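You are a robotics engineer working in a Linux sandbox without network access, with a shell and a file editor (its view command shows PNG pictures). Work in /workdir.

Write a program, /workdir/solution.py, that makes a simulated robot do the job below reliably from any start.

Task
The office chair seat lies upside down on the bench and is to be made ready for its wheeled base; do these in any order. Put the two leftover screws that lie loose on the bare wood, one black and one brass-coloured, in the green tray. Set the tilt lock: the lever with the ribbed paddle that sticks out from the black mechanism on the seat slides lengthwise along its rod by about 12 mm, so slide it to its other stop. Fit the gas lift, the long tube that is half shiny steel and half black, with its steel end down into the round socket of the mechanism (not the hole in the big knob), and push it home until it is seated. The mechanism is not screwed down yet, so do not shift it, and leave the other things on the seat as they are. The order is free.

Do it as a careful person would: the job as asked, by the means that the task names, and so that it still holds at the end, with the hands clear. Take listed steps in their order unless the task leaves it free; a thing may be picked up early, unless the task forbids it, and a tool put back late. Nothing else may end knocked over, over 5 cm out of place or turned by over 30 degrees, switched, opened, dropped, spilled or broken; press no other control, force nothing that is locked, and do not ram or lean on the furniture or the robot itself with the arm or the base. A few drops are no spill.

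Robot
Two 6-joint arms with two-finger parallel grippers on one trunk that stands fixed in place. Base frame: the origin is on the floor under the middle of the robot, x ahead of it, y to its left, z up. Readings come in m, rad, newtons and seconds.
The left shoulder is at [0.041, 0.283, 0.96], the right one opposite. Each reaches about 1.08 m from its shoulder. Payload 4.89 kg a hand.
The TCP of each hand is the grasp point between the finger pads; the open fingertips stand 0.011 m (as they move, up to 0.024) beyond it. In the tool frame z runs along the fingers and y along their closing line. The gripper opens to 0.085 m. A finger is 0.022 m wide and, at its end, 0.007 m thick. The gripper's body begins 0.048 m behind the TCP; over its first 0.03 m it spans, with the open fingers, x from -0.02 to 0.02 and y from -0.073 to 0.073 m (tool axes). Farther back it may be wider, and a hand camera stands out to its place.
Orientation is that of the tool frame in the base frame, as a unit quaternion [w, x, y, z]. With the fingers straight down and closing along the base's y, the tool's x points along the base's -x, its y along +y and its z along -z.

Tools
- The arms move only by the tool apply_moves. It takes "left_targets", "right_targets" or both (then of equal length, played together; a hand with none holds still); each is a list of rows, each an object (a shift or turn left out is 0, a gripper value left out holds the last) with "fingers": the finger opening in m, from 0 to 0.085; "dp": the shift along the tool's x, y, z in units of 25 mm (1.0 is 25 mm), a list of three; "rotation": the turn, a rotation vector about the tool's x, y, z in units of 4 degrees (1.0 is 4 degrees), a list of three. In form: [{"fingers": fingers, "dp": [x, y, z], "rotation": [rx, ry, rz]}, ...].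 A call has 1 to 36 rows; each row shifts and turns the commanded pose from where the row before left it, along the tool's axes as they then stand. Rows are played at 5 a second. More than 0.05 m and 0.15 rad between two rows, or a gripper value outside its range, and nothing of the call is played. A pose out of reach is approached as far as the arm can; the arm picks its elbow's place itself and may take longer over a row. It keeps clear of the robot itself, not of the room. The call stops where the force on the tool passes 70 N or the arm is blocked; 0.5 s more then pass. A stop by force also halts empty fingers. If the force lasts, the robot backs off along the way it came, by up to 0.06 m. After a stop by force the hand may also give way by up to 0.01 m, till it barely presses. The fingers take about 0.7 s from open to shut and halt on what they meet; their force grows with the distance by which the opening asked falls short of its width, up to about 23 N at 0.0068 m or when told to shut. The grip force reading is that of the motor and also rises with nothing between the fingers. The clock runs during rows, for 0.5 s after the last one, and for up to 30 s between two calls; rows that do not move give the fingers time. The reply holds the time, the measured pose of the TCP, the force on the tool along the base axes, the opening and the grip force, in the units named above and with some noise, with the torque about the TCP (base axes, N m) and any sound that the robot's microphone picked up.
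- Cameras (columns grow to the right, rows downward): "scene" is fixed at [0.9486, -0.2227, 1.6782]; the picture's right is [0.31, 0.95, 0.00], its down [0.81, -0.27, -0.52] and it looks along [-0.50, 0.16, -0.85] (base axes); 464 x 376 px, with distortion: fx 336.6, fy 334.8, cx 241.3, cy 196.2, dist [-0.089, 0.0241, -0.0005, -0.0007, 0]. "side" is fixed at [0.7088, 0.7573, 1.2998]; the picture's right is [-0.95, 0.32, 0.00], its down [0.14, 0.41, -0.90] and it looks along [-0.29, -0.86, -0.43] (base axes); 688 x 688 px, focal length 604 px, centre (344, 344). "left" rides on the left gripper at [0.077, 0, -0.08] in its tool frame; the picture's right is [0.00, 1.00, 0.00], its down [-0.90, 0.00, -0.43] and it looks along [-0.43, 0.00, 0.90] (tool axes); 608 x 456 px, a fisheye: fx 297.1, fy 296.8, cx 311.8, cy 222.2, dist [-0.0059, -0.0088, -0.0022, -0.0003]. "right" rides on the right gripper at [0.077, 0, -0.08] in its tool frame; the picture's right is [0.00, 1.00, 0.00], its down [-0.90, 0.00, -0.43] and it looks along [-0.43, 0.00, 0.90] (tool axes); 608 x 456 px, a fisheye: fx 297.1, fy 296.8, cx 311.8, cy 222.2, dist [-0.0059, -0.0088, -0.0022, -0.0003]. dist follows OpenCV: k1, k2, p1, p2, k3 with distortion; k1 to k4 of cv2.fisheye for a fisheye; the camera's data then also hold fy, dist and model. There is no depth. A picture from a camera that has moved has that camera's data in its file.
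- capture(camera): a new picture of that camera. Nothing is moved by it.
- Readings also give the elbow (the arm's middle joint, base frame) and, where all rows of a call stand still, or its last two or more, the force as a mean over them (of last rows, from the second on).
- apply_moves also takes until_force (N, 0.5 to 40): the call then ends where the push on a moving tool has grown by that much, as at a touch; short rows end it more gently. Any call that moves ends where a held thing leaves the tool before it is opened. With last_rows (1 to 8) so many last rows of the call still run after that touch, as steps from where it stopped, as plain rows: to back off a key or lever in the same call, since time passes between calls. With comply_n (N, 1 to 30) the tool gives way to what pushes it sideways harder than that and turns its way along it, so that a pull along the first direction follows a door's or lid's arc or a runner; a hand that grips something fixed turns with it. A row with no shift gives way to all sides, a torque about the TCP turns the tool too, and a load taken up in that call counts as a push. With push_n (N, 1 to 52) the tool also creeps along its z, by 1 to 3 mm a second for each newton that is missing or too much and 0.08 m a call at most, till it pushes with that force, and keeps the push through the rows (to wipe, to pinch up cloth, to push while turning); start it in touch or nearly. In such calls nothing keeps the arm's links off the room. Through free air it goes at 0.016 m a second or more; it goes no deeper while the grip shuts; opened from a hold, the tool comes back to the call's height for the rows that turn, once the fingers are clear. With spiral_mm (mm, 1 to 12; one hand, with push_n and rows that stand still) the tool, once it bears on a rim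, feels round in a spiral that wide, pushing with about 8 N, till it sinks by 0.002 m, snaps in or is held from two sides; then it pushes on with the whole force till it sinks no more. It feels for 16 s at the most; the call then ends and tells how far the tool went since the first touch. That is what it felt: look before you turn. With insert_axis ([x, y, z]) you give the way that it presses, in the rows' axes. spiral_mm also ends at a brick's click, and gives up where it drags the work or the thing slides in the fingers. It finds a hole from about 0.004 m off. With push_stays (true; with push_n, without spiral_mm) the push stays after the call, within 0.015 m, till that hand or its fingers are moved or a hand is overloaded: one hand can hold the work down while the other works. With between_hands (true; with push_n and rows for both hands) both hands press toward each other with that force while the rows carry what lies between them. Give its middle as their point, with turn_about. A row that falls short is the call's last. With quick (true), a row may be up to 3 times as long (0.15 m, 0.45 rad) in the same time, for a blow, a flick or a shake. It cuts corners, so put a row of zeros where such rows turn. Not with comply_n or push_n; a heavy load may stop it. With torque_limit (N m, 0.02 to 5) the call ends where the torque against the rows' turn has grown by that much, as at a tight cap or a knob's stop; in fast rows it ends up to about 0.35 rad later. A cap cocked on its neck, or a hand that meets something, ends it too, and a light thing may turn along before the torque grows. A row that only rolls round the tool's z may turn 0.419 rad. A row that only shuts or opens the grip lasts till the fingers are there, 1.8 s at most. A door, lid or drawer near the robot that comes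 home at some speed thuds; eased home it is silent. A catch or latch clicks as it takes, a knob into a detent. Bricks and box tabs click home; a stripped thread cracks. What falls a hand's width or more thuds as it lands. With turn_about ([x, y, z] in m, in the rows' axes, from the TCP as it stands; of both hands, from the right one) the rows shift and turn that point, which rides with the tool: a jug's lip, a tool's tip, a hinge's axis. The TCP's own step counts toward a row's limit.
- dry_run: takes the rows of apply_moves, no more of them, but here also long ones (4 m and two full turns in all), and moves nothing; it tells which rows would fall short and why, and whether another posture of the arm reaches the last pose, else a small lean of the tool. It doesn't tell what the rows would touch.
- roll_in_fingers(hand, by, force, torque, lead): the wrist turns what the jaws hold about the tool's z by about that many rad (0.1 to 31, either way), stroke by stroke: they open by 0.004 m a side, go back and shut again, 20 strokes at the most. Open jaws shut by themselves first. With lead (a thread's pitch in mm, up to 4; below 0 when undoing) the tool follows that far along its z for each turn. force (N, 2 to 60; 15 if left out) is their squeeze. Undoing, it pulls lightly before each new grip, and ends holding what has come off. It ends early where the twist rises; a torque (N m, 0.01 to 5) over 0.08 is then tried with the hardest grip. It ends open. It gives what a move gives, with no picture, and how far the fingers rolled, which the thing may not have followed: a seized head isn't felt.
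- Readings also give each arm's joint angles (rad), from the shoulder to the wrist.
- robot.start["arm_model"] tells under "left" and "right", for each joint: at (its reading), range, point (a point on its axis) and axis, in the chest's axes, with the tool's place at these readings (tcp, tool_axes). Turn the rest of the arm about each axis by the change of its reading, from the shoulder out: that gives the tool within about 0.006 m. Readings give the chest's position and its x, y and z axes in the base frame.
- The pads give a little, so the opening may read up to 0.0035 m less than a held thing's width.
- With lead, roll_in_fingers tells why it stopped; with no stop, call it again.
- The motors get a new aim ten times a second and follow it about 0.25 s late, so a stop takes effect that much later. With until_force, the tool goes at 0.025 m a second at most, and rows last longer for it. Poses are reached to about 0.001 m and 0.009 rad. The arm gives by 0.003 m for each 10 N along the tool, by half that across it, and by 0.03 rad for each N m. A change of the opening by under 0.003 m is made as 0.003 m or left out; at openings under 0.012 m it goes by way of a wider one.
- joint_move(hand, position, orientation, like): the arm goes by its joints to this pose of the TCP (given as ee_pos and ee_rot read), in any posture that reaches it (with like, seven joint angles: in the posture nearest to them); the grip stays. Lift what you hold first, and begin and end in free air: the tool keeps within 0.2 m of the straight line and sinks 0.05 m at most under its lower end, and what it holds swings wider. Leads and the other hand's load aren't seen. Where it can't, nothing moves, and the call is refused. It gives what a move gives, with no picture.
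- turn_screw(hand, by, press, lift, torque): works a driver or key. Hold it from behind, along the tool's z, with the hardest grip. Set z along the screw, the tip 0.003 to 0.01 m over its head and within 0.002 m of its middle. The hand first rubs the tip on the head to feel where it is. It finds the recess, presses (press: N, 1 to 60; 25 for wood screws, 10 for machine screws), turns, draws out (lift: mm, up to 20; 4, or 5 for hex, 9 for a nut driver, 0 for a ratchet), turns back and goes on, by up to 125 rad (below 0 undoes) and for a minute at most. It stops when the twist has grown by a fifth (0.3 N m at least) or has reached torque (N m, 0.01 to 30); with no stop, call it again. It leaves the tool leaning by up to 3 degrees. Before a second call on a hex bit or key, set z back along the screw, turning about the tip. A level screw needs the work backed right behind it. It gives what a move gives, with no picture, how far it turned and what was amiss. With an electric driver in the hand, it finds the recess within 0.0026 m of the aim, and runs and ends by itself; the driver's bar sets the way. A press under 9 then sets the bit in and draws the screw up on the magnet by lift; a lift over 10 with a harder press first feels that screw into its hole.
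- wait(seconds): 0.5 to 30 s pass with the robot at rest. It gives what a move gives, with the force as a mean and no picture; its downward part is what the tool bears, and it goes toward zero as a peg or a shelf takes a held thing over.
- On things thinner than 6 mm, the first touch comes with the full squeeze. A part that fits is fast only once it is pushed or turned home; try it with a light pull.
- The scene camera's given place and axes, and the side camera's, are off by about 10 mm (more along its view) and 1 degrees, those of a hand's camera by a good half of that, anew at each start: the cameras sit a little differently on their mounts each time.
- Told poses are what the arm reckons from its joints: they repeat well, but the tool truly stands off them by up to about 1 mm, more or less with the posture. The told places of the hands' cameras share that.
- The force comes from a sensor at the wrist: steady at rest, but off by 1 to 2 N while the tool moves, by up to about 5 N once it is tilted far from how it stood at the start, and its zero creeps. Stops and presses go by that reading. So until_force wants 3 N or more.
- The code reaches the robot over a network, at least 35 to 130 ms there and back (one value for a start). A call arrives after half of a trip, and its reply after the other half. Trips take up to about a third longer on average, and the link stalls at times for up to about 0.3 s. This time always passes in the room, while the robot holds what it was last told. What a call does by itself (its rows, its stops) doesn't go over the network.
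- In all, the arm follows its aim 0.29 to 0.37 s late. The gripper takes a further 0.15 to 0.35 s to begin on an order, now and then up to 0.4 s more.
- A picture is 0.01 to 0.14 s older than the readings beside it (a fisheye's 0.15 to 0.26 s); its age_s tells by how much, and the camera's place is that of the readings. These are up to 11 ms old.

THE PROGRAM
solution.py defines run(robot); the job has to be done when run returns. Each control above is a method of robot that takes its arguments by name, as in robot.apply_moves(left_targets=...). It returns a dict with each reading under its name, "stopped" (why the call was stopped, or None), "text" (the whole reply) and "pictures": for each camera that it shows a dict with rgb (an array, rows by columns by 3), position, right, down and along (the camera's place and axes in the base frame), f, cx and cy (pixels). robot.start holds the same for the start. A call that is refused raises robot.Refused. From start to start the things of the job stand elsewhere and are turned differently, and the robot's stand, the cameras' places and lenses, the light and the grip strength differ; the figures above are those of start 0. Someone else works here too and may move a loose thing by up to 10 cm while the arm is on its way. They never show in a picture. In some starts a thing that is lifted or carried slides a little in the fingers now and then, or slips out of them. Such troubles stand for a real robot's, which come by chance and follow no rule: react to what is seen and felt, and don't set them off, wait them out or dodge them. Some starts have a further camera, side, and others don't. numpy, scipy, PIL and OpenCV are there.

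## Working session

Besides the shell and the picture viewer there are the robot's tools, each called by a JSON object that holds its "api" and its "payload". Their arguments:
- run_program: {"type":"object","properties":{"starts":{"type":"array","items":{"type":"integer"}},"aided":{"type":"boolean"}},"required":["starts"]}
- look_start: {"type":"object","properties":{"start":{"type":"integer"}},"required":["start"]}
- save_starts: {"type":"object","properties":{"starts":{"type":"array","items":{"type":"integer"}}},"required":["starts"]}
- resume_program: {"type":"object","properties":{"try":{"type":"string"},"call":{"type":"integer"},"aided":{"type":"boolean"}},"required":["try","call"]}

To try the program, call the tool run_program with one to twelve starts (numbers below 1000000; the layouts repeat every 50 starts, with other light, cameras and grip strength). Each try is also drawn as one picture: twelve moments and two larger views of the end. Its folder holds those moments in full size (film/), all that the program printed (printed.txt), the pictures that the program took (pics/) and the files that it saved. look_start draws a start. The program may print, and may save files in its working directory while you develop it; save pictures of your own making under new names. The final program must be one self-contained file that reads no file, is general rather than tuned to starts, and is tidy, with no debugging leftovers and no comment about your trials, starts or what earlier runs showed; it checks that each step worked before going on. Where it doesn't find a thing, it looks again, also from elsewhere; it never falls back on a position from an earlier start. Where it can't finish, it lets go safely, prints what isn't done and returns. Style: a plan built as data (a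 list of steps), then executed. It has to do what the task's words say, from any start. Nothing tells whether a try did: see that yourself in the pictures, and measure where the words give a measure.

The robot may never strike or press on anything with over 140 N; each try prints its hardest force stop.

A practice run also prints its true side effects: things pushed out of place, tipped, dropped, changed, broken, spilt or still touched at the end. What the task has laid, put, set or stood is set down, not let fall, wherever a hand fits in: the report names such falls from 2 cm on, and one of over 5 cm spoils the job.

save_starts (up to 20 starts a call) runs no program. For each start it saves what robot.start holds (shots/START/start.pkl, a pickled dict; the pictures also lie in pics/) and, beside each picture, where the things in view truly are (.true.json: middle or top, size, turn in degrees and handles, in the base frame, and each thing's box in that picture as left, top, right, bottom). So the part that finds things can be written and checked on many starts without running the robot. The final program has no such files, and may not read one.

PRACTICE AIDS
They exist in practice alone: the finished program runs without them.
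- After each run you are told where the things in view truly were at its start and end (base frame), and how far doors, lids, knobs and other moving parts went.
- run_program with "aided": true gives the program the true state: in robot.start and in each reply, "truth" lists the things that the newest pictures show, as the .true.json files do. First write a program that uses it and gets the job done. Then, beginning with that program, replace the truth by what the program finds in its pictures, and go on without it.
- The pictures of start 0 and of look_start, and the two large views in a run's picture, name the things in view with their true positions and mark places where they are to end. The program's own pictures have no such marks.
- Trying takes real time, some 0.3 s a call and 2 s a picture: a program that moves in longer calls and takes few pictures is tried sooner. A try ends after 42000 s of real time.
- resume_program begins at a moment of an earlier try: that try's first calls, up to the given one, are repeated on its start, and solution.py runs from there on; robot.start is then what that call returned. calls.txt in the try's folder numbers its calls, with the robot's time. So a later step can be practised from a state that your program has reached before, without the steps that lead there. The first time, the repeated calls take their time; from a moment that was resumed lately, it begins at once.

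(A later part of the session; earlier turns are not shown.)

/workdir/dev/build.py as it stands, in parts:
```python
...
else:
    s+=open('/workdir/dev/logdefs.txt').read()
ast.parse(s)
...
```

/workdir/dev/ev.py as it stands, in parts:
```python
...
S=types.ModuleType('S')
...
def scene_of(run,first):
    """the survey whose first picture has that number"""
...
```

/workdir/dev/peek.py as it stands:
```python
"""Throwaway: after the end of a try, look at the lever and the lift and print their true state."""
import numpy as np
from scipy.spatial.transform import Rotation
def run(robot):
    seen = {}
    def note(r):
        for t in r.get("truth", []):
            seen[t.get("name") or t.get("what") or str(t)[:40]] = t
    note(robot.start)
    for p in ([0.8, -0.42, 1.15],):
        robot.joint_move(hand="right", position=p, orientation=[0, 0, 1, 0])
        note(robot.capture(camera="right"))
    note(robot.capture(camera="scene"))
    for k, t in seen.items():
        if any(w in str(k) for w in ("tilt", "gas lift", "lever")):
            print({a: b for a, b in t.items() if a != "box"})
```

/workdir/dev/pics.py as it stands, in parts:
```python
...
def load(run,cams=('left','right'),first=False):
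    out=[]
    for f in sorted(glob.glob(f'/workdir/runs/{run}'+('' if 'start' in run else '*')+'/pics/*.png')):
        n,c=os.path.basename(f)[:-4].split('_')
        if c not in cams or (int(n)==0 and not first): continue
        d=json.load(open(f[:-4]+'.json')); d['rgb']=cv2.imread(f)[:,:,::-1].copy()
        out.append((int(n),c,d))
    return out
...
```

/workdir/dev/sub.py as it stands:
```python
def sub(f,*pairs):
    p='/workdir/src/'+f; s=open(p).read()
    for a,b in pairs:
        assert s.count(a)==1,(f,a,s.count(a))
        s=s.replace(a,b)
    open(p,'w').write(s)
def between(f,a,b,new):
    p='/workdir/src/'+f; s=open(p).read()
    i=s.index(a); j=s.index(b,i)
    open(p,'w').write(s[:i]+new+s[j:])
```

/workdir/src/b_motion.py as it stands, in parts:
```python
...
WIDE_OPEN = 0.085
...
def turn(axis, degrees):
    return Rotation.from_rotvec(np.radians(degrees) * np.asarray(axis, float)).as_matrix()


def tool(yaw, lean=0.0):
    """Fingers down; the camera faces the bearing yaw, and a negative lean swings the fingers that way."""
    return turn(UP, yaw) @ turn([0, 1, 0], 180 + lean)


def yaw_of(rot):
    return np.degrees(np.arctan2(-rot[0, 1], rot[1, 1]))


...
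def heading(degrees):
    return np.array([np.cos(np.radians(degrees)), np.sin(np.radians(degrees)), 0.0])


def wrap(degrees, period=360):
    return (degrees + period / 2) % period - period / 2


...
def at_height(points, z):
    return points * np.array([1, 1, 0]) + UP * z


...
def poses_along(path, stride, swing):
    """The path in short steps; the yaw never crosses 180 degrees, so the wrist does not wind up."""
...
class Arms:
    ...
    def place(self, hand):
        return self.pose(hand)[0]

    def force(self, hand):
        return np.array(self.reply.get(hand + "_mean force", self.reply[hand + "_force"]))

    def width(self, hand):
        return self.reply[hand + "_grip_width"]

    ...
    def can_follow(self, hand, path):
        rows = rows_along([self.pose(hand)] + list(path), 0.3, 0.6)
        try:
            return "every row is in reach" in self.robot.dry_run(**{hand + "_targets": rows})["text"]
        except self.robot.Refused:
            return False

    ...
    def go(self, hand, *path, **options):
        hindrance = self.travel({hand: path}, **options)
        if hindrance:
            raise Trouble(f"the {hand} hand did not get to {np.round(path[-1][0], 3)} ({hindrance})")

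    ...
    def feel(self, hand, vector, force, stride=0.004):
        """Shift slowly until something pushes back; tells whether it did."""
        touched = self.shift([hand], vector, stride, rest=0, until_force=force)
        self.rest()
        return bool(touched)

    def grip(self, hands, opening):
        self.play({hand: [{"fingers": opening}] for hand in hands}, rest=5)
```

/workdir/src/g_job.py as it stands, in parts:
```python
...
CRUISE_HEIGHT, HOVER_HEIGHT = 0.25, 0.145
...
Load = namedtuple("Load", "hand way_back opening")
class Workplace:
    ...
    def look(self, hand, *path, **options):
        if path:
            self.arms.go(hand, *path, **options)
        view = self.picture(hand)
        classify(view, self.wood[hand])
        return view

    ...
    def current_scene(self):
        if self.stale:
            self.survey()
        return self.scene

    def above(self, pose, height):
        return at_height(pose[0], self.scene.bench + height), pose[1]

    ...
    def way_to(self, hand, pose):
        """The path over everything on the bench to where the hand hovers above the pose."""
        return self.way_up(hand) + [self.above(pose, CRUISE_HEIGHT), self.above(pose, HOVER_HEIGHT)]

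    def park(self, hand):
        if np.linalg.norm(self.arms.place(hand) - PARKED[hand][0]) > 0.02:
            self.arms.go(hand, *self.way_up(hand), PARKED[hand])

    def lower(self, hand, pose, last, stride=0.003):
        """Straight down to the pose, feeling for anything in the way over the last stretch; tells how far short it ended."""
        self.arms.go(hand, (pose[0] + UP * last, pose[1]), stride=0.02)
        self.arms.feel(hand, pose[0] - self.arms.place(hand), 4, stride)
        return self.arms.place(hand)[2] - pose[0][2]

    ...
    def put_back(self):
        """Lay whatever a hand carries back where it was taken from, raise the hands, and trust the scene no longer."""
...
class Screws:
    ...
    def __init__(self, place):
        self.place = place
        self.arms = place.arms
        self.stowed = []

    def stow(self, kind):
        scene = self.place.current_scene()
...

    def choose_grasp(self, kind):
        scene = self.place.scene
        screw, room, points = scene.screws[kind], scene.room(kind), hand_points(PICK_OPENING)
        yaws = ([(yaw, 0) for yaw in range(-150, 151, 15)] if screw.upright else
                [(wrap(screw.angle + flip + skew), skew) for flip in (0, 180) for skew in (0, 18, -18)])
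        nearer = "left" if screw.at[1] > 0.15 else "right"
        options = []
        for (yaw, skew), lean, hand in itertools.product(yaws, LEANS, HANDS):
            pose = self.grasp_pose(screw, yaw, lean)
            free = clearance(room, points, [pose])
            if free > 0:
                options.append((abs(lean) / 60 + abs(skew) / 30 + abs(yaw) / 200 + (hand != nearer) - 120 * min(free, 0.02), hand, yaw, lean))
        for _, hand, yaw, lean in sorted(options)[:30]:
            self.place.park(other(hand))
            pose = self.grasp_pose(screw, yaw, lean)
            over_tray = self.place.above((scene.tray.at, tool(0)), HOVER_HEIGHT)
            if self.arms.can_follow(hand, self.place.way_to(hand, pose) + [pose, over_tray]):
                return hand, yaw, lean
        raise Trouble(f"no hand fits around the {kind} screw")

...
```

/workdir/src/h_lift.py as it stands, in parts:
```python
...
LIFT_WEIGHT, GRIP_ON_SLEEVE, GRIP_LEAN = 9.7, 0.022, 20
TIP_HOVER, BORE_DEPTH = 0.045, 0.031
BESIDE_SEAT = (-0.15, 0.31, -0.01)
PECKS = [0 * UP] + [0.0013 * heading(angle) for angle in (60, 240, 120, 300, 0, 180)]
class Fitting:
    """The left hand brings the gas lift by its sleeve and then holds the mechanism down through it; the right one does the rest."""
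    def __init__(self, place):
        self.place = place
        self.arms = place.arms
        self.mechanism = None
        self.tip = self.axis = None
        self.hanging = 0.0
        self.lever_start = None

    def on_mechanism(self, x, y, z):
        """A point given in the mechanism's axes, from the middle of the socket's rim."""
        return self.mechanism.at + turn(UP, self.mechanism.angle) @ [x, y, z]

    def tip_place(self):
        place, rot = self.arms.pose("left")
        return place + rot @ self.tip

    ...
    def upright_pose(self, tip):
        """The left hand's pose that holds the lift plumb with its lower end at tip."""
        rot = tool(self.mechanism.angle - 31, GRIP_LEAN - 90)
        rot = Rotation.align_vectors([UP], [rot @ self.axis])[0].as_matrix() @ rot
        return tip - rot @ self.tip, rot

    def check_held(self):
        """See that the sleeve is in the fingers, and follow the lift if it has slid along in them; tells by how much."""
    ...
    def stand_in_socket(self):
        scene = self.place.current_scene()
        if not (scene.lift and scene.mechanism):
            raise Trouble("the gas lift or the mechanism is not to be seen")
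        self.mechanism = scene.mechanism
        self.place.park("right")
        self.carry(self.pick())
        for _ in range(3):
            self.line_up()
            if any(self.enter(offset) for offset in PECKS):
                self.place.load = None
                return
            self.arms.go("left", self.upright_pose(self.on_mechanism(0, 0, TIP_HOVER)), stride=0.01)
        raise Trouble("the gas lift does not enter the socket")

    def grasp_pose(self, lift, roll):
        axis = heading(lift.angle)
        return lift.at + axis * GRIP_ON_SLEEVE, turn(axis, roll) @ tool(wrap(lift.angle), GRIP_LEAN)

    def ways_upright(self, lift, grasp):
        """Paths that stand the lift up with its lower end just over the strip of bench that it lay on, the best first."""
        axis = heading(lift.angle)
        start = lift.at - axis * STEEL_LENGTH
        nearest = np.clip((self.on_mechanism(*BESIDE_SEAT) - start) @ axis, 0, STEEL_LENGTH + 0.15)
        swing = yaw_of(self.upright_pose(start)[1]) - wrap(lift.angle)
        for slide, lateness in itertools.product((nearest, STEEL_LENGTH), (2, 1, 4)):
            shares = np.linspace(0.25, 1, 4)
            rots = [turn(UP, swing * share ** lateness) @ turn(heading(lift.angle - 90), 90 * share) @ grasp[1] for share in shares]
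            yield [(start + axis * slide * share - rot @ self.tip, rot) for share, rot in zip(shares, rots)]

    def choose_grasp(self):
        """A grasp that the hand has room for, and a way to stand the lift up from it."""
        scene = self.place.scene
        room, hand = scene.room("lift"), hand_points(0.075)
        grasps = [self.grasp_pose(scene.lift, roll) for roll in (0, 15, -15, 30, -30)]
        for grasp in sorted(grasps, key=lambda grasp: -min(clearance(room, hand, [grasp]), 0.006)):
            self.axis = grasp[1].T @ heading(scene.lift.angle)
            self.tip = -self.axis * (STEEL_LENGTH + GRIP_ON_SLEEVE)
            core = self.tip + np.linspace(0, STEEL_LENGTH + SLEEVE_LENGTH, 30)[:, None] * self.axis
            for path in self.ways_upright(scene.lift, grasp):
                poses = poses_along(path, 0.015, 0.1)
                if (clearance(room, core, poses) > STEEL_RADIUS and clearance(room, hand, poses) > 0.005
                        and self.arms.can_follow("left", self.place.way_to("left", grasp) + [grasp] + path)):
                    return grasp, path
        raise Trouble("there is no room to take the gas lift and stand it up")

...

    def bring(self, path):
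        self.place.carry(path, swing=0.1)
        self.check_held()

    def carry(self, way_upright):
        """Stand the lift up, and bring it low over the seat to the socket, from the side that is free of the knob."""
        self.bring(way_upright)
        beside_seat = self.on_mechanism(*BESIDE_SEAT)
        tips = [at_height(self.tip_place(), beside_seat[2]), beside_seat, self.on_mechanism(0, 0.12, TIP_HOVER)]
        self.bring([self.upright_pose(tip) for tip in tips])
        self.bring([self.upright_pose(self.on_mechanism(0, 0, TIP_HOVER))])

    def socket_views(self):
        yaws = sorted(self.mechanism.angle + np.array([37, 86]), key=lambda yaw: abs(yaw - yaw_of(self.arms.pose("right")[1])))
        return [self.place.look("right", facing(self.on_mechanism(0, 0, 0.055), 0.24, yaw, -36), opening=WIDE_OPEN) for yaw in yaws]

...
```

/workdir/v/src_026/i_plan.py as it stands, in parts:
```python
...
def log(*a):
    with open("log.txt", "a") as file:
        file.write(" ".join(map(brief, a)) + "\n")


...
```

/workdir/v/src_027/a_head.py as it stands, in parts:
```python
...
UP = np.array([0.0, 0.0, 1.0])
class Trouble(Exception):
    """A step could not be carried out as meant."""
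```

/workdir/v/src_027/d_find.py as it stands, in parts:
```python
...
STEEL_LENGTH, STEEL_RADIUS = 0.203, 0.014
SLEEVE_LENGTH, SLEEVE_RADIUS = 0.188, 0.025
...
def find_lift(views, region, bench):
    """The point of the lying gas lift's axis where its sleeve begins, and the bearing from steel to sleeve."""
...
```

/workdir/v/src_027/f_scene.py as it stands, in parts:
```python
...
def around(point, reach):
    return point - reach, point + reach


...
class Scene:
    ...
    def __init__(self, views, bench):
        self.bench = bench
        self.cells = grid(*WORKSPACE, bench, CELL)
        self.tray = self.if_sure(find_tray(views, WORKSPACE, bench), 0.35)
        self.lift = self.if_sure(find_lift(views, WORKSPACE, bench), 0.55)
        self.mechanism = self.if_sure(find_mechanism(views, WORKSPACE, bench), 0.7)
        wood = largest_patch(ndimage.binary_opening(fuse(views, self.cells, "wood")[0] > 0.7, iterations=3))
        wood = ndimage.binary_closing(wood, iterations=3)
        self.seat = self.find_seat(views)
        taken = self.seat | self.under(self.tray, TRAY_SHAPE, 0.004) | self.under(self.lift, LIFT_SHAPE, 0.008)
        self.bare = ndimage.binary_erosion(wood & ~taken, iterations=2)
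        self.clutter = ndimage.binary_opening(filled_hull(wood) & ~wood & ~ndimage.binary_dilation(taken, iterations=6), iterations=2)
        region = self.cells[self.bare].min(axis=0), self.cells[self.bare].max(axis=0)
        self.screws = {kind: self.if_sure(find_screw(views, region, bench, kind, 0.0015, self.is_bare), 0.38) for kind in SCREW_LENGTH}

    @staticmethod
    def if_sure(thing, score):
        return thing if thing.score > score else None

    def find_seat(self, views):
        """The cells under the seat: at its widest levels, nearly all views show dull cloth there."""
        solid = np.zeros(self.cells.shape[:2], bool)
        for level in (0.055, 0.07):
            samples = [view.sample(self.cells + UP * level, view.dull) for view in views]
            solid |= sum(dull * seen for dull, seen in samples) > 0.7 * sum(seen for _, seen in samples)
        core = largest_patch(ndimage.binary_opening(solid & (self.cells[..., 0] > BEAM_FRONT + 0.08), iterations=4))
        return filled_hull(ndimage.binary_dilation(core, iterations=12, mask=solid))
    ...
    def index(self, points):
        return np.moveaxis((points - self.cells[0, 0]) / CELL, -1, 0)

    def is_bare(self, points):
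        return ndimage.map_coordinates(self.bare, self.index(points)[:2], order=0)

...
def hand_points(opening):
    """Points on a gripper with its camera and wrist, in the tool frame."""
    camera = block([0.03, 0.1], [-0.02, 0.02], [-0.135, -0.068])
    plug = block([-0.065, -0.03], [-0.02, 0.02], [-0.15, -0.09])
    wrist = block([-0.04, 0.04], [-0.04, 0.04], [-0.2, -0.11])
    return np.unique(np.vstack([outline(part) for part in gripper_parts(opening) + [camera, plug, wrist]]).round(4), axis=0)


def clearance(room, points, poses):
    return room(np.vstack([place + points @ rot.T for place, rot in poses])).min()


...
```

```bash
cd /workdir && cp -r src v/src_032 && cat > /tmp/e.py <<'E'
import sys; sys.path.insert(0,'/workdir/dev')
from sub import *
H='/workdir/src/h_lift.py'; G='/workdir/src/g_job.py'; F='/workdir/src/f_scene.py'
def sub(f,*pairs):
    s=open(f).read()
    for a,b in pairs:
        assert s.count(a)==1,(s.count(a),a)
        s=s.replace(a,b)
    open(f,'w').write(s)
def between(f,a,b,new):
    s=open(f).read(); i=s.index(a); j=s.index(b,i)
    open(f,'w').write(s[:i]+new+s[j:])
sub(F,("WORKSPACE, bench), 0.55)","WORKSPACE, bench), 0.48)"))
sub(H,("TIP_HOVER, BORE_DEPTH =","SLEEVE_OPENING, STEEL_OPENING = 0.07, 0.046\nTIP_HOVER, BORE_DEPTH ="),
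 ("        self.hanging = 0.0\n","        self.hemmed_in = False\n        self.hanging = 0.0\n"),
 ('''        scene = self.place.current_scene()
        if not (scene.lift and scene.mechanism):
            raise Trouble("the gas lift or the mechanism is not to be seen")
        self.mechanism = scene.mechanism
        self.place.park("right")
        self.carry(self.pick())
''','''        self.carry(self.pick())
'''),
 ('''    def grasp_pose(self, lift, roll):
        axis = heading(lift.angle)
        return lift.at + axis * GRIP_ON_SLEEVE, turn(axis, roll) @ tool(wrap(lift.angle), GRIP_LEAN)
''','''    @staticmethod
    def grasp_pose(lift):
        return lift.at + heading(lift.angle) * GRIP_ON_SLEEVE, tool(wrap(lift.angle), GRIP_LEAN)
'''))
between(H,"    def choose_grasp(self):","    def bring(self, path):",'''    def choose_way(self):
        """A way to stand the lift up, if the hand has room to take its sleeve and to follow one."""
        scene = self.place.scene
        room, hand, grasp = scene.room("lift"), hand_points(SLEEVE_OPENING), self.grasp_pose(scene.lift)
        if self.hemmed_in or clearance(room, hand, [grasp]) < 0.001:
            return None
        self.axis = grasp[1].T @ heading(scene.lift.angle)
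        self.tip = -self.axis * (STEEL_LENGTH + GRIP_ON_SLEEVE)
        core = self.tip + np.linspace(0, STEEL_LENGTH + SLEEVE_LENGTH, 30)[:, None] * self.axis
        for path in self.ways_upright(scene.lift, grasp):
            poses = poses_along(path, 0.015, 0.1)
            if (clearance(room, core, poses) > STEEL_RADIUS and clearance(room, hand, poses) > 0.003
                    and self.arms.can_follow("left", self.place.way_to("left", grasp) + [grasp] + path)):
                return [(grasp[0] + UP * 0.01, grasp[1])] + path
        return None

    def choose_drag(self):
        """A free place to take the steel, as near the sleeve as may be, and a shift from there onto bare wood."""
        scene = self.place.scene
        lift, room, narrow, wide = scene.lift, scene.room("lift"), hand_points(STEEL_OPENING), hand_points(SLEEVE_OPENING)
        axis, side = heading(lift.angle), heading(lift.angle + 90)
        options = []
        for station, lean, across in itertools.product(np.arange(0.03, 0.18, 0.015), (0, -20), (0.06, -0.06, 0.09, -0.09)):
            pose, moved = (lift.at - axis * station + UP * 0.009, tool(wrap(lift.angle), lean)), lift._replace(at=lift.at + side * across)
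            free = clearance(room, narrow, [(pose[0] + side * part, pose[1]) for part in np.linspace(0, across, 5)])
            bare = scene.is_bare(moved.at + np.linspace(-STEEL_LENGTH, SLEEVE_LENGTH, 40)[:, None] * axis).mean()
            gained = min(clearance(room, wide, [self.grasp_pose(moved)]), 0.015)
            if free > 0.004 and bare > 0.8 and gained > 0.004:
                options.append((station + abs(across) - 5 * (min(free, 0.012) + gained) - bare, pose, side * across))
        for _, pose, shift in sorted(options, key=lambda option: option[0])[:10]:
            if self.arms.can_follow("left", self.place.way_to("left", pose) + [pose, (pose[0] + shift, pose[1])]):
                return pose, shift
        return None

    def take(self, pose, opening):
        """See from above that the lift still lies there, and shut the fingers on it at the pose."""
        scene = self.place.scene
        view = self.place.look("left", *self.place.way_to("left", self.grasp_pose(scene.lift)), opening=WIDE_OPEN)
        lift = find_lift([view], around(scene.lift.at, 0.3), scene.bench)
        log("lift close", lift, (lift.at - scene.lift.at) * 1000, pose[0])
        if lift.score < 0.35 or np.linalg.norm(lift.at - scene.lift.at) > 0.008 or abs(wrap(lift.angle - scene.lift.angle)) > 5:
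            raise Trouble("the gas lift is no longer where it was")
        self.arms.go("left", self.place.above(pose, HOVER_HEIGHT - 0.005), opening=opening)
        if self.place.lower("left", pose, 0.1, 0.005) > 0.004:
            self.hemmed_in = opening == SLEEVE_OPENING
            raise Trouble("something is in the way to the gas lift")
        self.arms.grip(["left"], 0.0)
        self.place.load = Load("left", [pose], opening)

    def draw_clear(self):
        """Drag the lift by its steel, away from whatever leaves the hand no room."""
        self.hemmed_in = False
        drag = self.choose_drag()
        log("drag", drag)
        if not drag:
            raise Trouble("there is no room to take the gas lift")
        pose, shift = drag
        self.take(pose, STEEL_OPENING)
        if abs(self.arms.width("left") - 2 * STEEL_RADIUS) > 0.005:
            raise Trouble("the gas lift's steel is not in the fingers")
        self.arms.feel("left", shift, 15)
        log("dragged", (self.arms.place("left") - pose[0]) * 1000, self.arms.width("left"), self.arms.force("left"))
        self.place.load.way_back[:] = [self.arms.pose("left")]
        self.place.put_back()

    def pick(self):
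        """Take the lift off the bench by its sleeve; gives the path that stands it up."""
        for _ in range(3):
            scene = self.place.current_scene()
            if not (scene.lift and scene.mechanism):
                raise Trouble("the gas lift or the mechanism is not to be seen")
            self.mechanism = scene.mechanism
            self.place.park("right")
            path = self.choose_way()
            if path:
                self.take(self.grasp_pose(scene.lift), SLEEVE_OPENING)
                if abs(self.check_held()) > 0.012:
                    raise Trouble("the gas lift is not held where it was meant to be")
                return path
            self.draw_clear()
        raise Trouble("there is no room to stand the gas lift up")

''')
sub(G,("        self.stowed = []\n","        self.stowed = []\n        self.tried = []\n"),
 ('''                options.append((abs(lean) / 60 + abs(skew) / 30 + abs(yaw) / 200 + (hand != nearer) - 120 * min(free, 0.02), hand, yaw, lean))
''','''                cost = abs(lean) / 60 + abs(skew) / 30 + abs(yaw) / 200 + (hand != nearer) - 120 * min(free, 0.02)
                options.append((cost + 2 * self.times_tried(pose), hand, yaw, lean))
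'''),
 ('''    def choose_grasp(self, kind):
''','''    def times_tried(self, pose):
        return sum(np.linalg.norm(pose[0] - place) < 0.012 and np.trace(rot.T @ pose[1]) > 2.85 for place, rot in self.tried)

    def choose_grasp(self, kind):
'''),
 ('''        pose = self.grasp_pose(screw, yaw, lean)
        self.arms.go(hand, self.place.above(pose, HOVER_HEIGHT - 0.01)''','''        pose = self.grasp_pose(screw, yaw, lean)
        self.tried.append(pose)
        self.arms.go(hand, self.place.above(pose, HOVER_HEIGHT - 0.01)'''))
E
python3 /tmp/e.py && python3 dev/build.py
```

```text
1354 lines
```

```bash
cd /workdir && cat > /tmp/c.py <<'E'
from ev import *
from multiprocessing import Pool
def one(job):
    run,first=job
    sc,V=scene_of(run,first)
    arms=types.SimpleNamespace(can_follow=lambda *a:True)
    F=S.Fitting(types.SimpleNamespace(arms=arms,scene=sc,way_to=lambda *a:[])); F.mechanism=sc.mechanism
    t=time.time(); way=F.choose_way(); t1=time.time(); d=F.choose_drag()
    return f'{run} way {way and way[-1][0]} drag {d and (d[0][0]-sc.lift.at, d[0][1][:,2], d[1])} {t1-t:.1f} {time.time()-t1:.1f}'
jobs=[('034_start103',181)]+[(f'032_start{s}',0) for s in (28,30,34,31)]
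with Pool(2) as p:
    for o in p.imap(one,jobs): print(o,flush=True)
E
dev/py /tmp/c.py
```

```text
034_start103 way None drag (array([-0.09  , -0.0013,  0.009 ]), array([ 0.342 ,  0.0048, -0.9397]), array([-0.0008,  0.06  ,  0.    ])) 0.2 0.3
032_start28 way [0.7905 0.2171 0.9994] drag (array([-0.03  , -0.0004,  0.009 ]), array([ 0.,  0., -1.]), array([-0.0008,  0.06  ,  0.    ])) 0.3 0.3
032_start30 way [0.791  0.2666 0.9999] drag (array([-0.03  , -0.0004,  0.009 ]), array([ 0.,  0., -1.]), array([-0.0008,  0.06  ,  0.    ])) 0.3 0.3
032_start34 way [0.79   0.2666 1.0006] drag (array([-0.03  , -0.0004,  0.009 ]), array([ 0.,  0., -1.]), array([-0.0008,  0.06  ,  0.    ])) 0.2 0.3
032_start31 way [0.69   0.2666 0.9992] drag (array([-0.03  , -0.0004,  0.009 ]), array([ 0.,  0., -1.]), array([-0.0008,  0.06  ,  0.    ])) 0.3 0.3
```

{"api": "resume_program", "payload": {"try": "034_start103", "call": 123}}

```text
start 103: the program ran to its end; ended at 601 s after 193 calls; force stops 0; side effects: gas lift on the floor; picture: runs/035_start103/film.png
truly, at the start (base frame, m): extra long blackened cross-head screw middle [0.515, -0.085, 0.754], turned -90.0 degrees; green parts tray middle [0.396, -0.143, 0.762], turned 91.0 degrees; brass-coloured cross-head screw middle [0.61, 0.169, 0.764], turned 20.0 degrees; tilt housing middle [0.882, -0.103, 0.856], turned to -0.0 degrees (shut 0.0, open 14.0); scrap of clear wrapping film middle [0.666, -0.275, 0.83], its own corners [[0.646, -0.238, 0.825], [0.636, -0.307, 0.825], [0.685, -0.309, 0.825], [0.694, -0.251, 0.825]], 87% lying open; cross-head screw middle [0.715, -0.315, 0.815], turned -90.0 degrees; black screwdriver middle [0.743, -0.22, 0.838], turned -147.0 degrees; gas lift middle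 [0.585, 0.216, 0.775], turned 90.0 degrees; gas lift release pin middle [0.436, 0.216, 0.775], slid to -0.0 (shut 0.0, open 0.007); height lever middle [0.924, -0.315, 0.87], turned to -0.0 degrees (shut 0.0, open 25.0); tilt tension knob middle [0.84, -0.097, 0.911], turned to 360.0 degrees (shut 0.0, open 1080.0); gas lift sleeve middle [0.729, 0.216, 0.775], turned to 0.0 degrees (shut 0.0, open 360.0); washer middle [0.769, -0.099, 0.826], turned -90.0 degrees; cross-head screw middle [0.765, -0.087, 0.829], turned -78.0 degrees; cross-head screw middle [0.754, -0.081, 0.829], turned -62.0 degrees; cross-head screw middle [0.808, 0.09, 0.815], turned -90.0 degrees
truly, at the end (base frame, m): extra long blackened cross-head screw middle [0.395, -0.123, 0.758], turned -93.0 degrees; green parts tray middle [0.396, -0.143, 0.762], turned 91.0 degrees; brass-coloured cross-head screw middle [0.395, -0.159, 0.759], turned 14.0 degrees; tilt housing middle [0.882, -0.103, 0.856], turned to -0.0 degrees (shut 0.0, open 14.0); cross-head screw middle [0.613, 0.55, 0.758], turned -82.0 degrees; cross-head screw middle [0.624, 0.524, 0.758], turned 174.0 degrees; cross-head screw middle [0.618, 0.574, 0.758], turned -126.0 degrees; cross-head screw middle [0.613, 0.592, 0.758], turned -114.0 degrees; red screw tray middle [0.63, 0.56, 0.762], turned -90.0 degrees; cross-head screw middle [0.642, 0.568, 0.758], turned 140.0 degrees; cross-head screw middle [0.651, 0.527, 0.758], turned -54.0 degrees; washer middle [0.613, 0.706, 0.755], turned -90.0 degrees; scrap of clear wrapping film middle [0.665, -0.275, 0.83], its own corners [[0.645, -0.239, 0.825], [0.635, -0.307, 0.825], [0.685, -0.31, 0.825], [0.693, -0.251, 0.825]], 86% lying open; washer middle [0.635, 0.701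, 0.755], turned -90.0 degrees; washer middle [0.608, 0.727, 0.755], turned -90.0 degrees; blue washer tray middle [0.63, 0.72, 0.762], turned -90.0 degrees
truly, parts that move: tilt housing turns from 0 (shut) to 14 (open) degrees: -0 at the start, -0 to -0 on the way, -0 at the end; gas lift release pin slides from 0 (shut) to 7 (open) mm: -0 at the start, -0 to -0 on the way, -0 at the end; height lever turns from 0 (shut) to 25 (open) degrees: -0 at the start, -0 to -0 on the way, -0 at the end; tilt tension knob turns from 0 (shut) to 1080 (open) degrees: 360 at the start, 360 to 360 on the way, 360 at the end; gas lift sleeve turns from 0 (shut) to 360 (open) degrees: 0 at the start, 0 to 0 on the way, -0 at the end; sliding end of the gas lift slides from 0 (shut) to 85 (open) mm: 0.5 at the start, 0.5 to 0.5 on the way, 0.5 at the end; tilt lock slide of the height lever slides from 0 (shut) to 12 (open) mm: 0 at the start, 0 to 0 on the way, 0 at the end; front right plate thread slides from 0 (shut) to 0 (open) mm: -0 at the start, -0 to -0 on the way, -0 at the end
stand the gas lift in the socket: the left hand did not get to [0.791 0.223 1.   ] (stopped in row 26 (left hand): the held thing left the tool; the commanded pose is now the measured one)
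stand the gas lift in the socket: the gas lift or the mechanism is not to be seen
stand the gas lift in the socket: the gas lift or the mechanism is not to be seen
stand the gas lift in the socket: there is no room to take the gas lift
stand the gas lift in the socket: the gas lift or the mechanism is not to be seen
stand the gas lift in the socket: the gas lift or the mechanism is not to be seen
stand the gas lift in the socket: there is no room to take the gas lift
not done: stand the gas lift in the socket; push the gas lift home; slide the tilt lock; let go of the gas lift
```

```bash
cd /workdir && sed -n '/stand the gas/,$p' runs/035_start103/log.txt | cut -c1-260 | head -24; echo; grep -E "left the tool" runs/027_start18/log.txt runs/027_start19/log.txt runs/031*/log.txt | grep stopped: | cut -c1-40,130-260
```

```text
== stand the gas lift in the socket
drag (([0.598 0.1604 0.784] [-0.9393 -0.0279 0.3419 -0.0262 0.9996 0.0095 -0.342 0 -0.9397]) [-0.0017 0.06 0])
lift close ([0.6885 0.1634 0.775] 0.8 0.4874) [0.5 0.5 0] [0.598 0.1604 0.784]
dragged [0.2641 59.77 -0.4607] 0.0272 [-0.18 -2.72 -0.57]
scene 0.7499 ([0.398 -0.1435 0.7749] 90.8 0.8609) ([0.6875 0.2204 0.7749] 1.6 0.7725) ([0.919 -0.1055 0.8779] -4 0.9937) {black:None brass:None}
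lift close ([0.6865 0.2209 0.7749] 1.6 0.6051) [-0.9994 0.4581 0] [0.7095 0.221 0.7749]
held 0.001 0.5293
stopped: stopped in row 26 (left hand): the held thing left the tool; the commanded pose is now the measured one 382.2 [0.79 0.2234 1] [0.4495 -0.5207 1.079] 0.0265 0.0853
heard: thud, thud, thud
TROUBLE Trouble the left hand did not get to [0.791 0.223 1.   ] (stopped in row 26 (left hand): the held thing left the tool; the commanded pose is now the measured one)
== stand the gas lift in the socket
scene 0.7489 ([0.398 -0.1435 0.7739] 90.8 0.8718) None ([0.919 -0.1055 0.8769] -5 0.9925) {black:None brass:None}
TROUBLE Trouble the gas lift or the mechanism is not to be seen
== stand the gas lift in the socket
scene 0.7495 ([0.398 -0.1435 0.7745] 90.8 0.863) None ([0.919 -0.1055 0.8775] -4 0.9945) {black:None brass:None}
TROUBLE Trouble the gas lift or the mechanism is not to be seen
== stand the gas lift in the socket
scene 0.7501 ([0.398 -0.1435 0.7751] 90.8 0.858) ([1.023 0.2755 0.7751] 86.6 0.4877) ([0.919 -0.1055 0.8781] -3 0.9938) {black:None brass:None}
drag None
TROUBLE Trouble there is no room to take the gas lift
== stand the gas lift in the socket
scene 0.7493 ([0.398 -0.1435 0.7743] 90.8 0.8695) None ([0.919 -0.104 0.8773] -4 0.9872) {black:None brass:None}
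TROUBLE Trouble the gas lift or the mechanism is not to be seen
== stand the gas lift in the socket

runs/027_start18/log.txt:stopped: stoppered one 142.8 [0.6118 0.2652 0.8761] [0.4506 -0.5194 1.08] 0 0.0851
runs/027_start18/log.txt:stopped: stoppeured one 215.4 [0.7417 0.2657 1.149] [0.4506 -0.52 1.078] 0.0251 0.0851
runs/027_start19/log.txt:stopped: stoppesured one 65 [0.45 0.5198 1.079] [0.2791 -0.1723 0.8102] 0.0851 0
runs/027_start19/log.txt:stopped: stoppeured one 134.9 [0.4504 0.5196 1.08] [0.3166 -0.1429 0.8115] 0.0851 0
runs/031_start4/log.txt:stopped: stoppeded one 136.7 [0.5417 0.3502 0.8293] [0.4481 -0.5204 1.08] 0 0.0853
```

View /workdir/runs/035_start103/film.png

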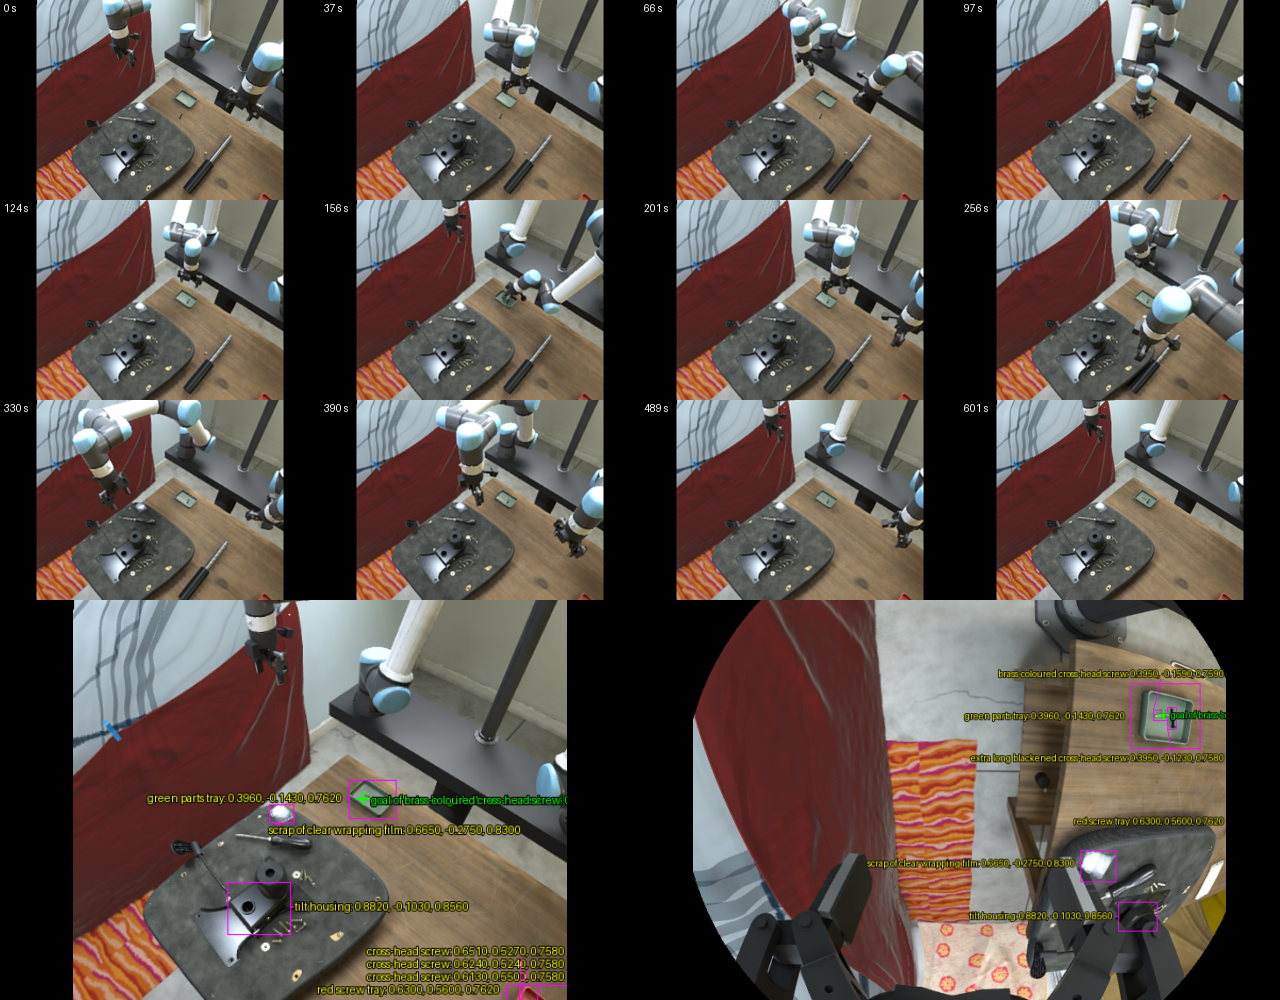

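```bash
cd /workdir && cat dev/sub.py | head -20; cat > /tmp/e.py <<'E'
import sys; sys.path.insert(0,'/workdir/dev')
H='/workdir/src/h_lift.py'; G='/workdir/src/g_job.py'; F='/workdir/src/f_scene.py'
def sub(f,*pairs):
    s=open(f).read()
    for a,b in pairs:
        assert s.count(a)==1,(s.count(a),a)
        s=s.replace(a,b)
    open(f,'w').write(s)
def between(f,a,b,new):
    s=open(f).read(); i=s.index(a); j=s.index(b,i)
    open(f,'w').write(s[:i]+new+s[j:])
sub(F,("WORKSPACE, bench), 0.48)","WORKSPACE, bench), 0.52)"))
between(H,"    def ways_upright(self","    def choose_way(self",'''    def ways_upright(self, lift, grasp):
        """Paths that stand the lift up over the strip of bench that it lay on, first those from which a fall would end there."""
        axis, shares = heading(lift.angle), np.linspace(0.25, 1, 4)
        start = lift.at - axis * STEEL_LENGTH
        swing = yaw_of(self.upright_pose(start)[1]) - wrap(lift.angle)
        for advance, swung in itertools.product((0.06, 0.11, 0.16, 0.22, 0.3), (0 * shares, shares ** 2, shares)):
            rots = [turn(UP, swing * part) @ turn(heading(lift.angle - 90), 90 * share) @ grasp[1] for share, part in zip(shares, swung)]
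            yield [(start + axis * advance * share - rot @ self.tip, rot) for share, rot in zip(shares, rots)]

    def way_over_seat(self, tip):
        """The path that takes the upright lift from tip low over the seat, to the side of the socket that is free of the knob."""
        edge = self.on_mechanism(*SEAT_CROSSING)
        return [self.upright_pose(point) for point in (at_height(tip, edge[2]), edge, self.on_mechanism(0, 0.12, TIP_HOVER))]

''')
sub(H,("BESIDE_SEAT = (-0.15, 0.31, -0.01)","SEAT_CROSSING = (-0.17, 0.24, -0.01)"),
('''            poses = poses_along(path, 0.015, 0.1)
''','''            poses, onward = poses_along(path, 0.015, 0.1), self.way_over_seat(path[-1][0] + path[-1][1] @ self.tip)
'''),
('''[grasp] + path)):
''','''[grasp] + path + onward)):
                log("way", path[-1][0], yaw_of(path[-1][1]))
'''),
('''        self.carry(self.pick())
''','''        self.bring(self.pick())
        self.bring(self.way_over_seat(self.tip_place()))
        self.bring([self.upright_pose(self.on_mechanism(0, 0, TIP_HOVER))])
'''))
between(H,"    def carry(self, way_upright):","    def socket_views(self)","")
E
python3 /tmp/e.py && python3 dev/build.py; awk '$2>330 && $2<385' runs/035_start103/calls.txt | tr '\n' ';' | cut -c1-900; grep -n "dragged" -B1 -A1 runs/035_start103/log.txt | cut -c1-100;  awk '$2>305 && $2<=330' runs/035_start103/calls.txt | tr '\n' ';'
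```

```text
def sub(f,*pairs):
    p='/workdir/src/'+f; s=open(p).read()
    for a,b in pairs:
        assert s.count(a)==1,(f,a,s.count(a))
        s=s.replace(a,b)
    open(p,'w').write(s)
def between(f,a,b,new):
    p='/workdir/src/'+f; s=open(p).read()
    i=s.index(a); j=s.index(b,i)
    open(p,'w').write(s[:i]+new+s[j:])
1352 lines
169 330.2 s apply_moves;170 330.4 s capture;171 330.5 s capture;172 334.7 s apply_moves;173 334.8 s capture;174 335.0 s capture;175 338.8 s apply_moves;176 338.9 s capture;177 339.1 s capture;178 344.2 s apply_moves;179 344.3 s capture;180 344.4 s capture;181 348.1 s apply_moves;182 348.2 s capture;183 348.3 s capture;184 358.4 s apply_moves;185 358.8 s dry_run;186 364.5 s apply_moves;187 364.6 s capture;188 366.4 s apply_moves;189 367.9 s apply_moves;190 372.7 s apply_moves;191 374.0 s apply_moves;192 376.5 s apply_moves;193 376.6 s capture;194 382.2 s apply_moves;195 383.5 s apply_moves;
8-lift close ([0.6885 0.1634 0.775] 0.8 0.4874) [0.5 0.5 0] [0.598 0.1604 0.784]
9:dragged [0.2641 59.77 -0.4607] 0.0272 [-0.18 -2.72 -0.57]
10-scene 0.7499 ([0.398 -0.1435 0.7749] 90.8 0.8609) ([0.6875 0.2204 0.7749] 1.6 0.7725) ([0.919 -0.
157 307.0 s apply_moves;158 308.3 s apply_moves;159 310.6 s apply_moves;160 314.2 s apply_moves;161 315.5 s apply_moves;162 316.4 s apply_moves;163 317.7 s apply_moves;164 320.0 s apply_moves;165 322.4 s apply_moves;166 326.3 s apply_moves;167 326.4 s capture;168 326.6 s capture;
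```

{"api": "resume_program", "payload": {"try": "035_start103", "call": 165}}

```text
start 103: the program ran to its end; ended at 589 s after 144 calls; force stops 0; side effects: none; picture: runs/036_start103/film.png
truly, at the start (base frame, m): extra long blackened cross-head screw middle [0.515, -0.085, 0.754], turned -90.0 degrees; green parts tray middle [0.396, -0.143, 0.762], turned 91.0 degrees; brass-coloured cross-head screw middle [0.61, 0.169, 0.764], turned 20.0 degrees; tilt housing middle [0.882, -0.103, 0.856], turned to -0.0 degrees (shut 0.0, open 14.0); scrap of clear wrapping film middle [0.666, -0.275, 0.83], its own corners [[0.646, -0.238, 0.825], [0.636, -0.307, 0.825], [0.685, -0.309, 0.825], [0.694, -0.251, 0.825]], 87% lying open; cross-head screw middle [0.715, -0.315, 0.815], turned -90.0 degrees; black screwdriver middle [0.743, -0.22, 0.838], turned -147.0 degrees; gas lift middle [0.585, 0.216, 0.775], turned 90.0 degrees; gas lift release pin middle [0.436, 0.216, 0.775], slid to -0.0 (shut 0.0, open 0.007); height lever middle [0.924, -0.315, 0.87], turned to -0.0 degrees (shut 0.0, open 25.0); tilt tension knob middle [0.84, -0.097, 0.911], turned to 360.0 degrees (shut 0.0, open 1080.0); gas lift sleeve middle [0.729, 0.216, 0.775], turned to 0.0 degrees (shut 0.0, open 360.0); washer middle [0.769, -0.099, 0.826], turned -90.0 degrees; cross-head screw middle [0.765, -0.087, 0.829], turned -78.0 degrees; cross-head screw middle [0.754, -0.081, 0.829], turned -62.0 degrees; cross-head screw middle [0.808, 0.09, 0.815], turned -90.0 degrees
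truly, at the end (base frame, m): extra long blackened cross-head screw middle [0.395, -0.123, 0.758], turned -93.0 degrees; green parts tray middle [0.396, -0.143, 0.762], turned 91.0 degrees; brass-coloured cross-head screw middle [0.395, -0.159, 0.759], turned 14.0 degrees; tilt housing middle [0.881, -0.103, 0.856], turned to -0.0 degrees (shut 0.0, open 14.0); cross-head screw middle [0.613, 0.55, 0.758], turned -82.0 degrees; cross-head screw middle [0.624, 0.524, 0.758], turned 174.0 degrees; red screw tray middle [0.63, 0.56, 0.762], turned -90.0 degrees; cross-head screw middle [0.651, 0.527, 0.758], turned -54.0 degrees; scrap of clear wrapping film middle [0.666, -0.275, 0.83], its own corners [[0.646, -0.238, 0.825], [0.636, -0.307, 0.825], [0.685, -0.31, 0.825], [0.694, -0.251, 0.825]], 87% lying open; driver bit middle [0.74, 0.562, 0.77], turned to 0.0 degrees (shut 0.0, open 360.0)
truly, parts that move: tilt housing turns from 0 (shut) to 14 (open) degrees: -0 at the start, -0 to -0 on the way, -0 at the end; gas lift release pin slides from 0 (shut) to 7 (open) mm: -0 at the start, -0 to -0 on the way, -0 at the end; height lever turns from 0 (shut) to 25 (open) degrees: -0 at the start, -0 to -0 on the way, -0 at the end; tilt tension knob turns from 0 (shut) to 1080 (open) degrees: 360 at the start, 360 to 360 on the way, 360 at the end; gas lift sleeve turns from 0 (shut) to 360 (open) degrees: 0 at the start, -0.1 to 0 on the way, -0.1 at the end; left front armrest thread slides from 0 (shut) to 0 (open) mm: -0 at the start, -0 to -0 on the way, -0 at the end; front left plate thread slides from 0 (shut) to 0 (open) mm: -0 at the start, -0 to -0 on the way, -0 at the end; left rear armrest thread slides from 0 (shut) to 0 (open) mm: -0 at the start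, -0 to -0 on the way, -0 at the end
stand the gas lift in the socket: the left hand did not get to [0.544 0.216 1.   ] (stopped in row 6 (left hand): the held thing left the tool; the commanded pose is now the measured one)
all done
```

```bash
cd /workdir; sed -n '/stand the gas/,$p' runs/036_start103/log.txt | grep -vE "^(slide|press|push|miss)" | cut -c1-220 | head -40
```

```text
== stand the gas lift in the socket
way [0.5441 0.2165 0.9998] 1.6
lift close ([0.6865 0.2209 0.7748] 1.6 0.6134) [-0.4996 0.4721 0] [0.709 0.2211 0.7748]
held 0.001 0.5187
stopped: stopped in row 6 (left hand): the held thing left the tool; the commanded pose is now the measured one 394.1 [0.7035 0.2208 0.8675] [0.4496 -0.52 1.079] 0.0136 0.0853
TROUBLE Trouble the left hand did not get to [0.544 0.216 1.   ] (stopped in row 6 (left hand): the held thing left the tool; the commanded pose is now the measured one)
== stand the gas lift in the socket
scene 0.7497 ([0.398 -0.1435 0.7747] 90.8 0.8617) ([0.6905 0.2259 0.7747] 1.8 0.7699) ([0.919 -0.1055 0.8777] -4 0.9948) {black:None brass:None}
way [0.5476 0.2214 0.9997] 1.8
lift close ([0.689 0.2264 0.7747] 2.4 0.6113) [-1.499 0.4581 0] [0.7125 0.2266 0.7747]
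held 0.0015 0.4852
held 0.0025 0.8148
held 0.001 0.8476
held 0.0005 0.8384
held 0.001 0.8219
tube [-0.27 -0.4038 1.5] [-0.0004 -0.0026 1] 0.6277 (([-0.4 0 0] 0.8405) ([0.2 -1.2 0] 0.8255))
socket [0.9195 -0.1049 0.8777] tip [0.9193 -0.1062 0.9239]
stopped: stopped in row 16 (left hand): the force on the tool changed by as much as was asked; the commanded pose now lies on the row's line, as far along as the tool got 489.2 [0.9192 -0.1046 1.074] [0.9048 -0.2057 1.02
held -0.004 0.7944
entered [0 0 0] [0.3796 0.5701 -27.08] -8.54
== push the gas lift home
heard: snap
steel 0.0275 [0.62 0.93 1.69] [2.1 1.68 3.28]
pulled -14.39 0.02707
== slide the tilt lock
lever ([0.9147 -0.3072 0.8649] 82.89 0.4816) [-1.066 -5.52 -0.2509]
rod 0.0082 [0.9844 -1.264 0.6567] [2.22 -1.29 0.36]
heard: click
lever ([0.9148 -0.2947 0.8647] 82.25 0.3845) [-0.9431 6.931 -0.5328]
== let go of the gas lift
standing [0.0058 0.0106 0.9999] 0.5066
== take the right hand away
== take the left hand away
```

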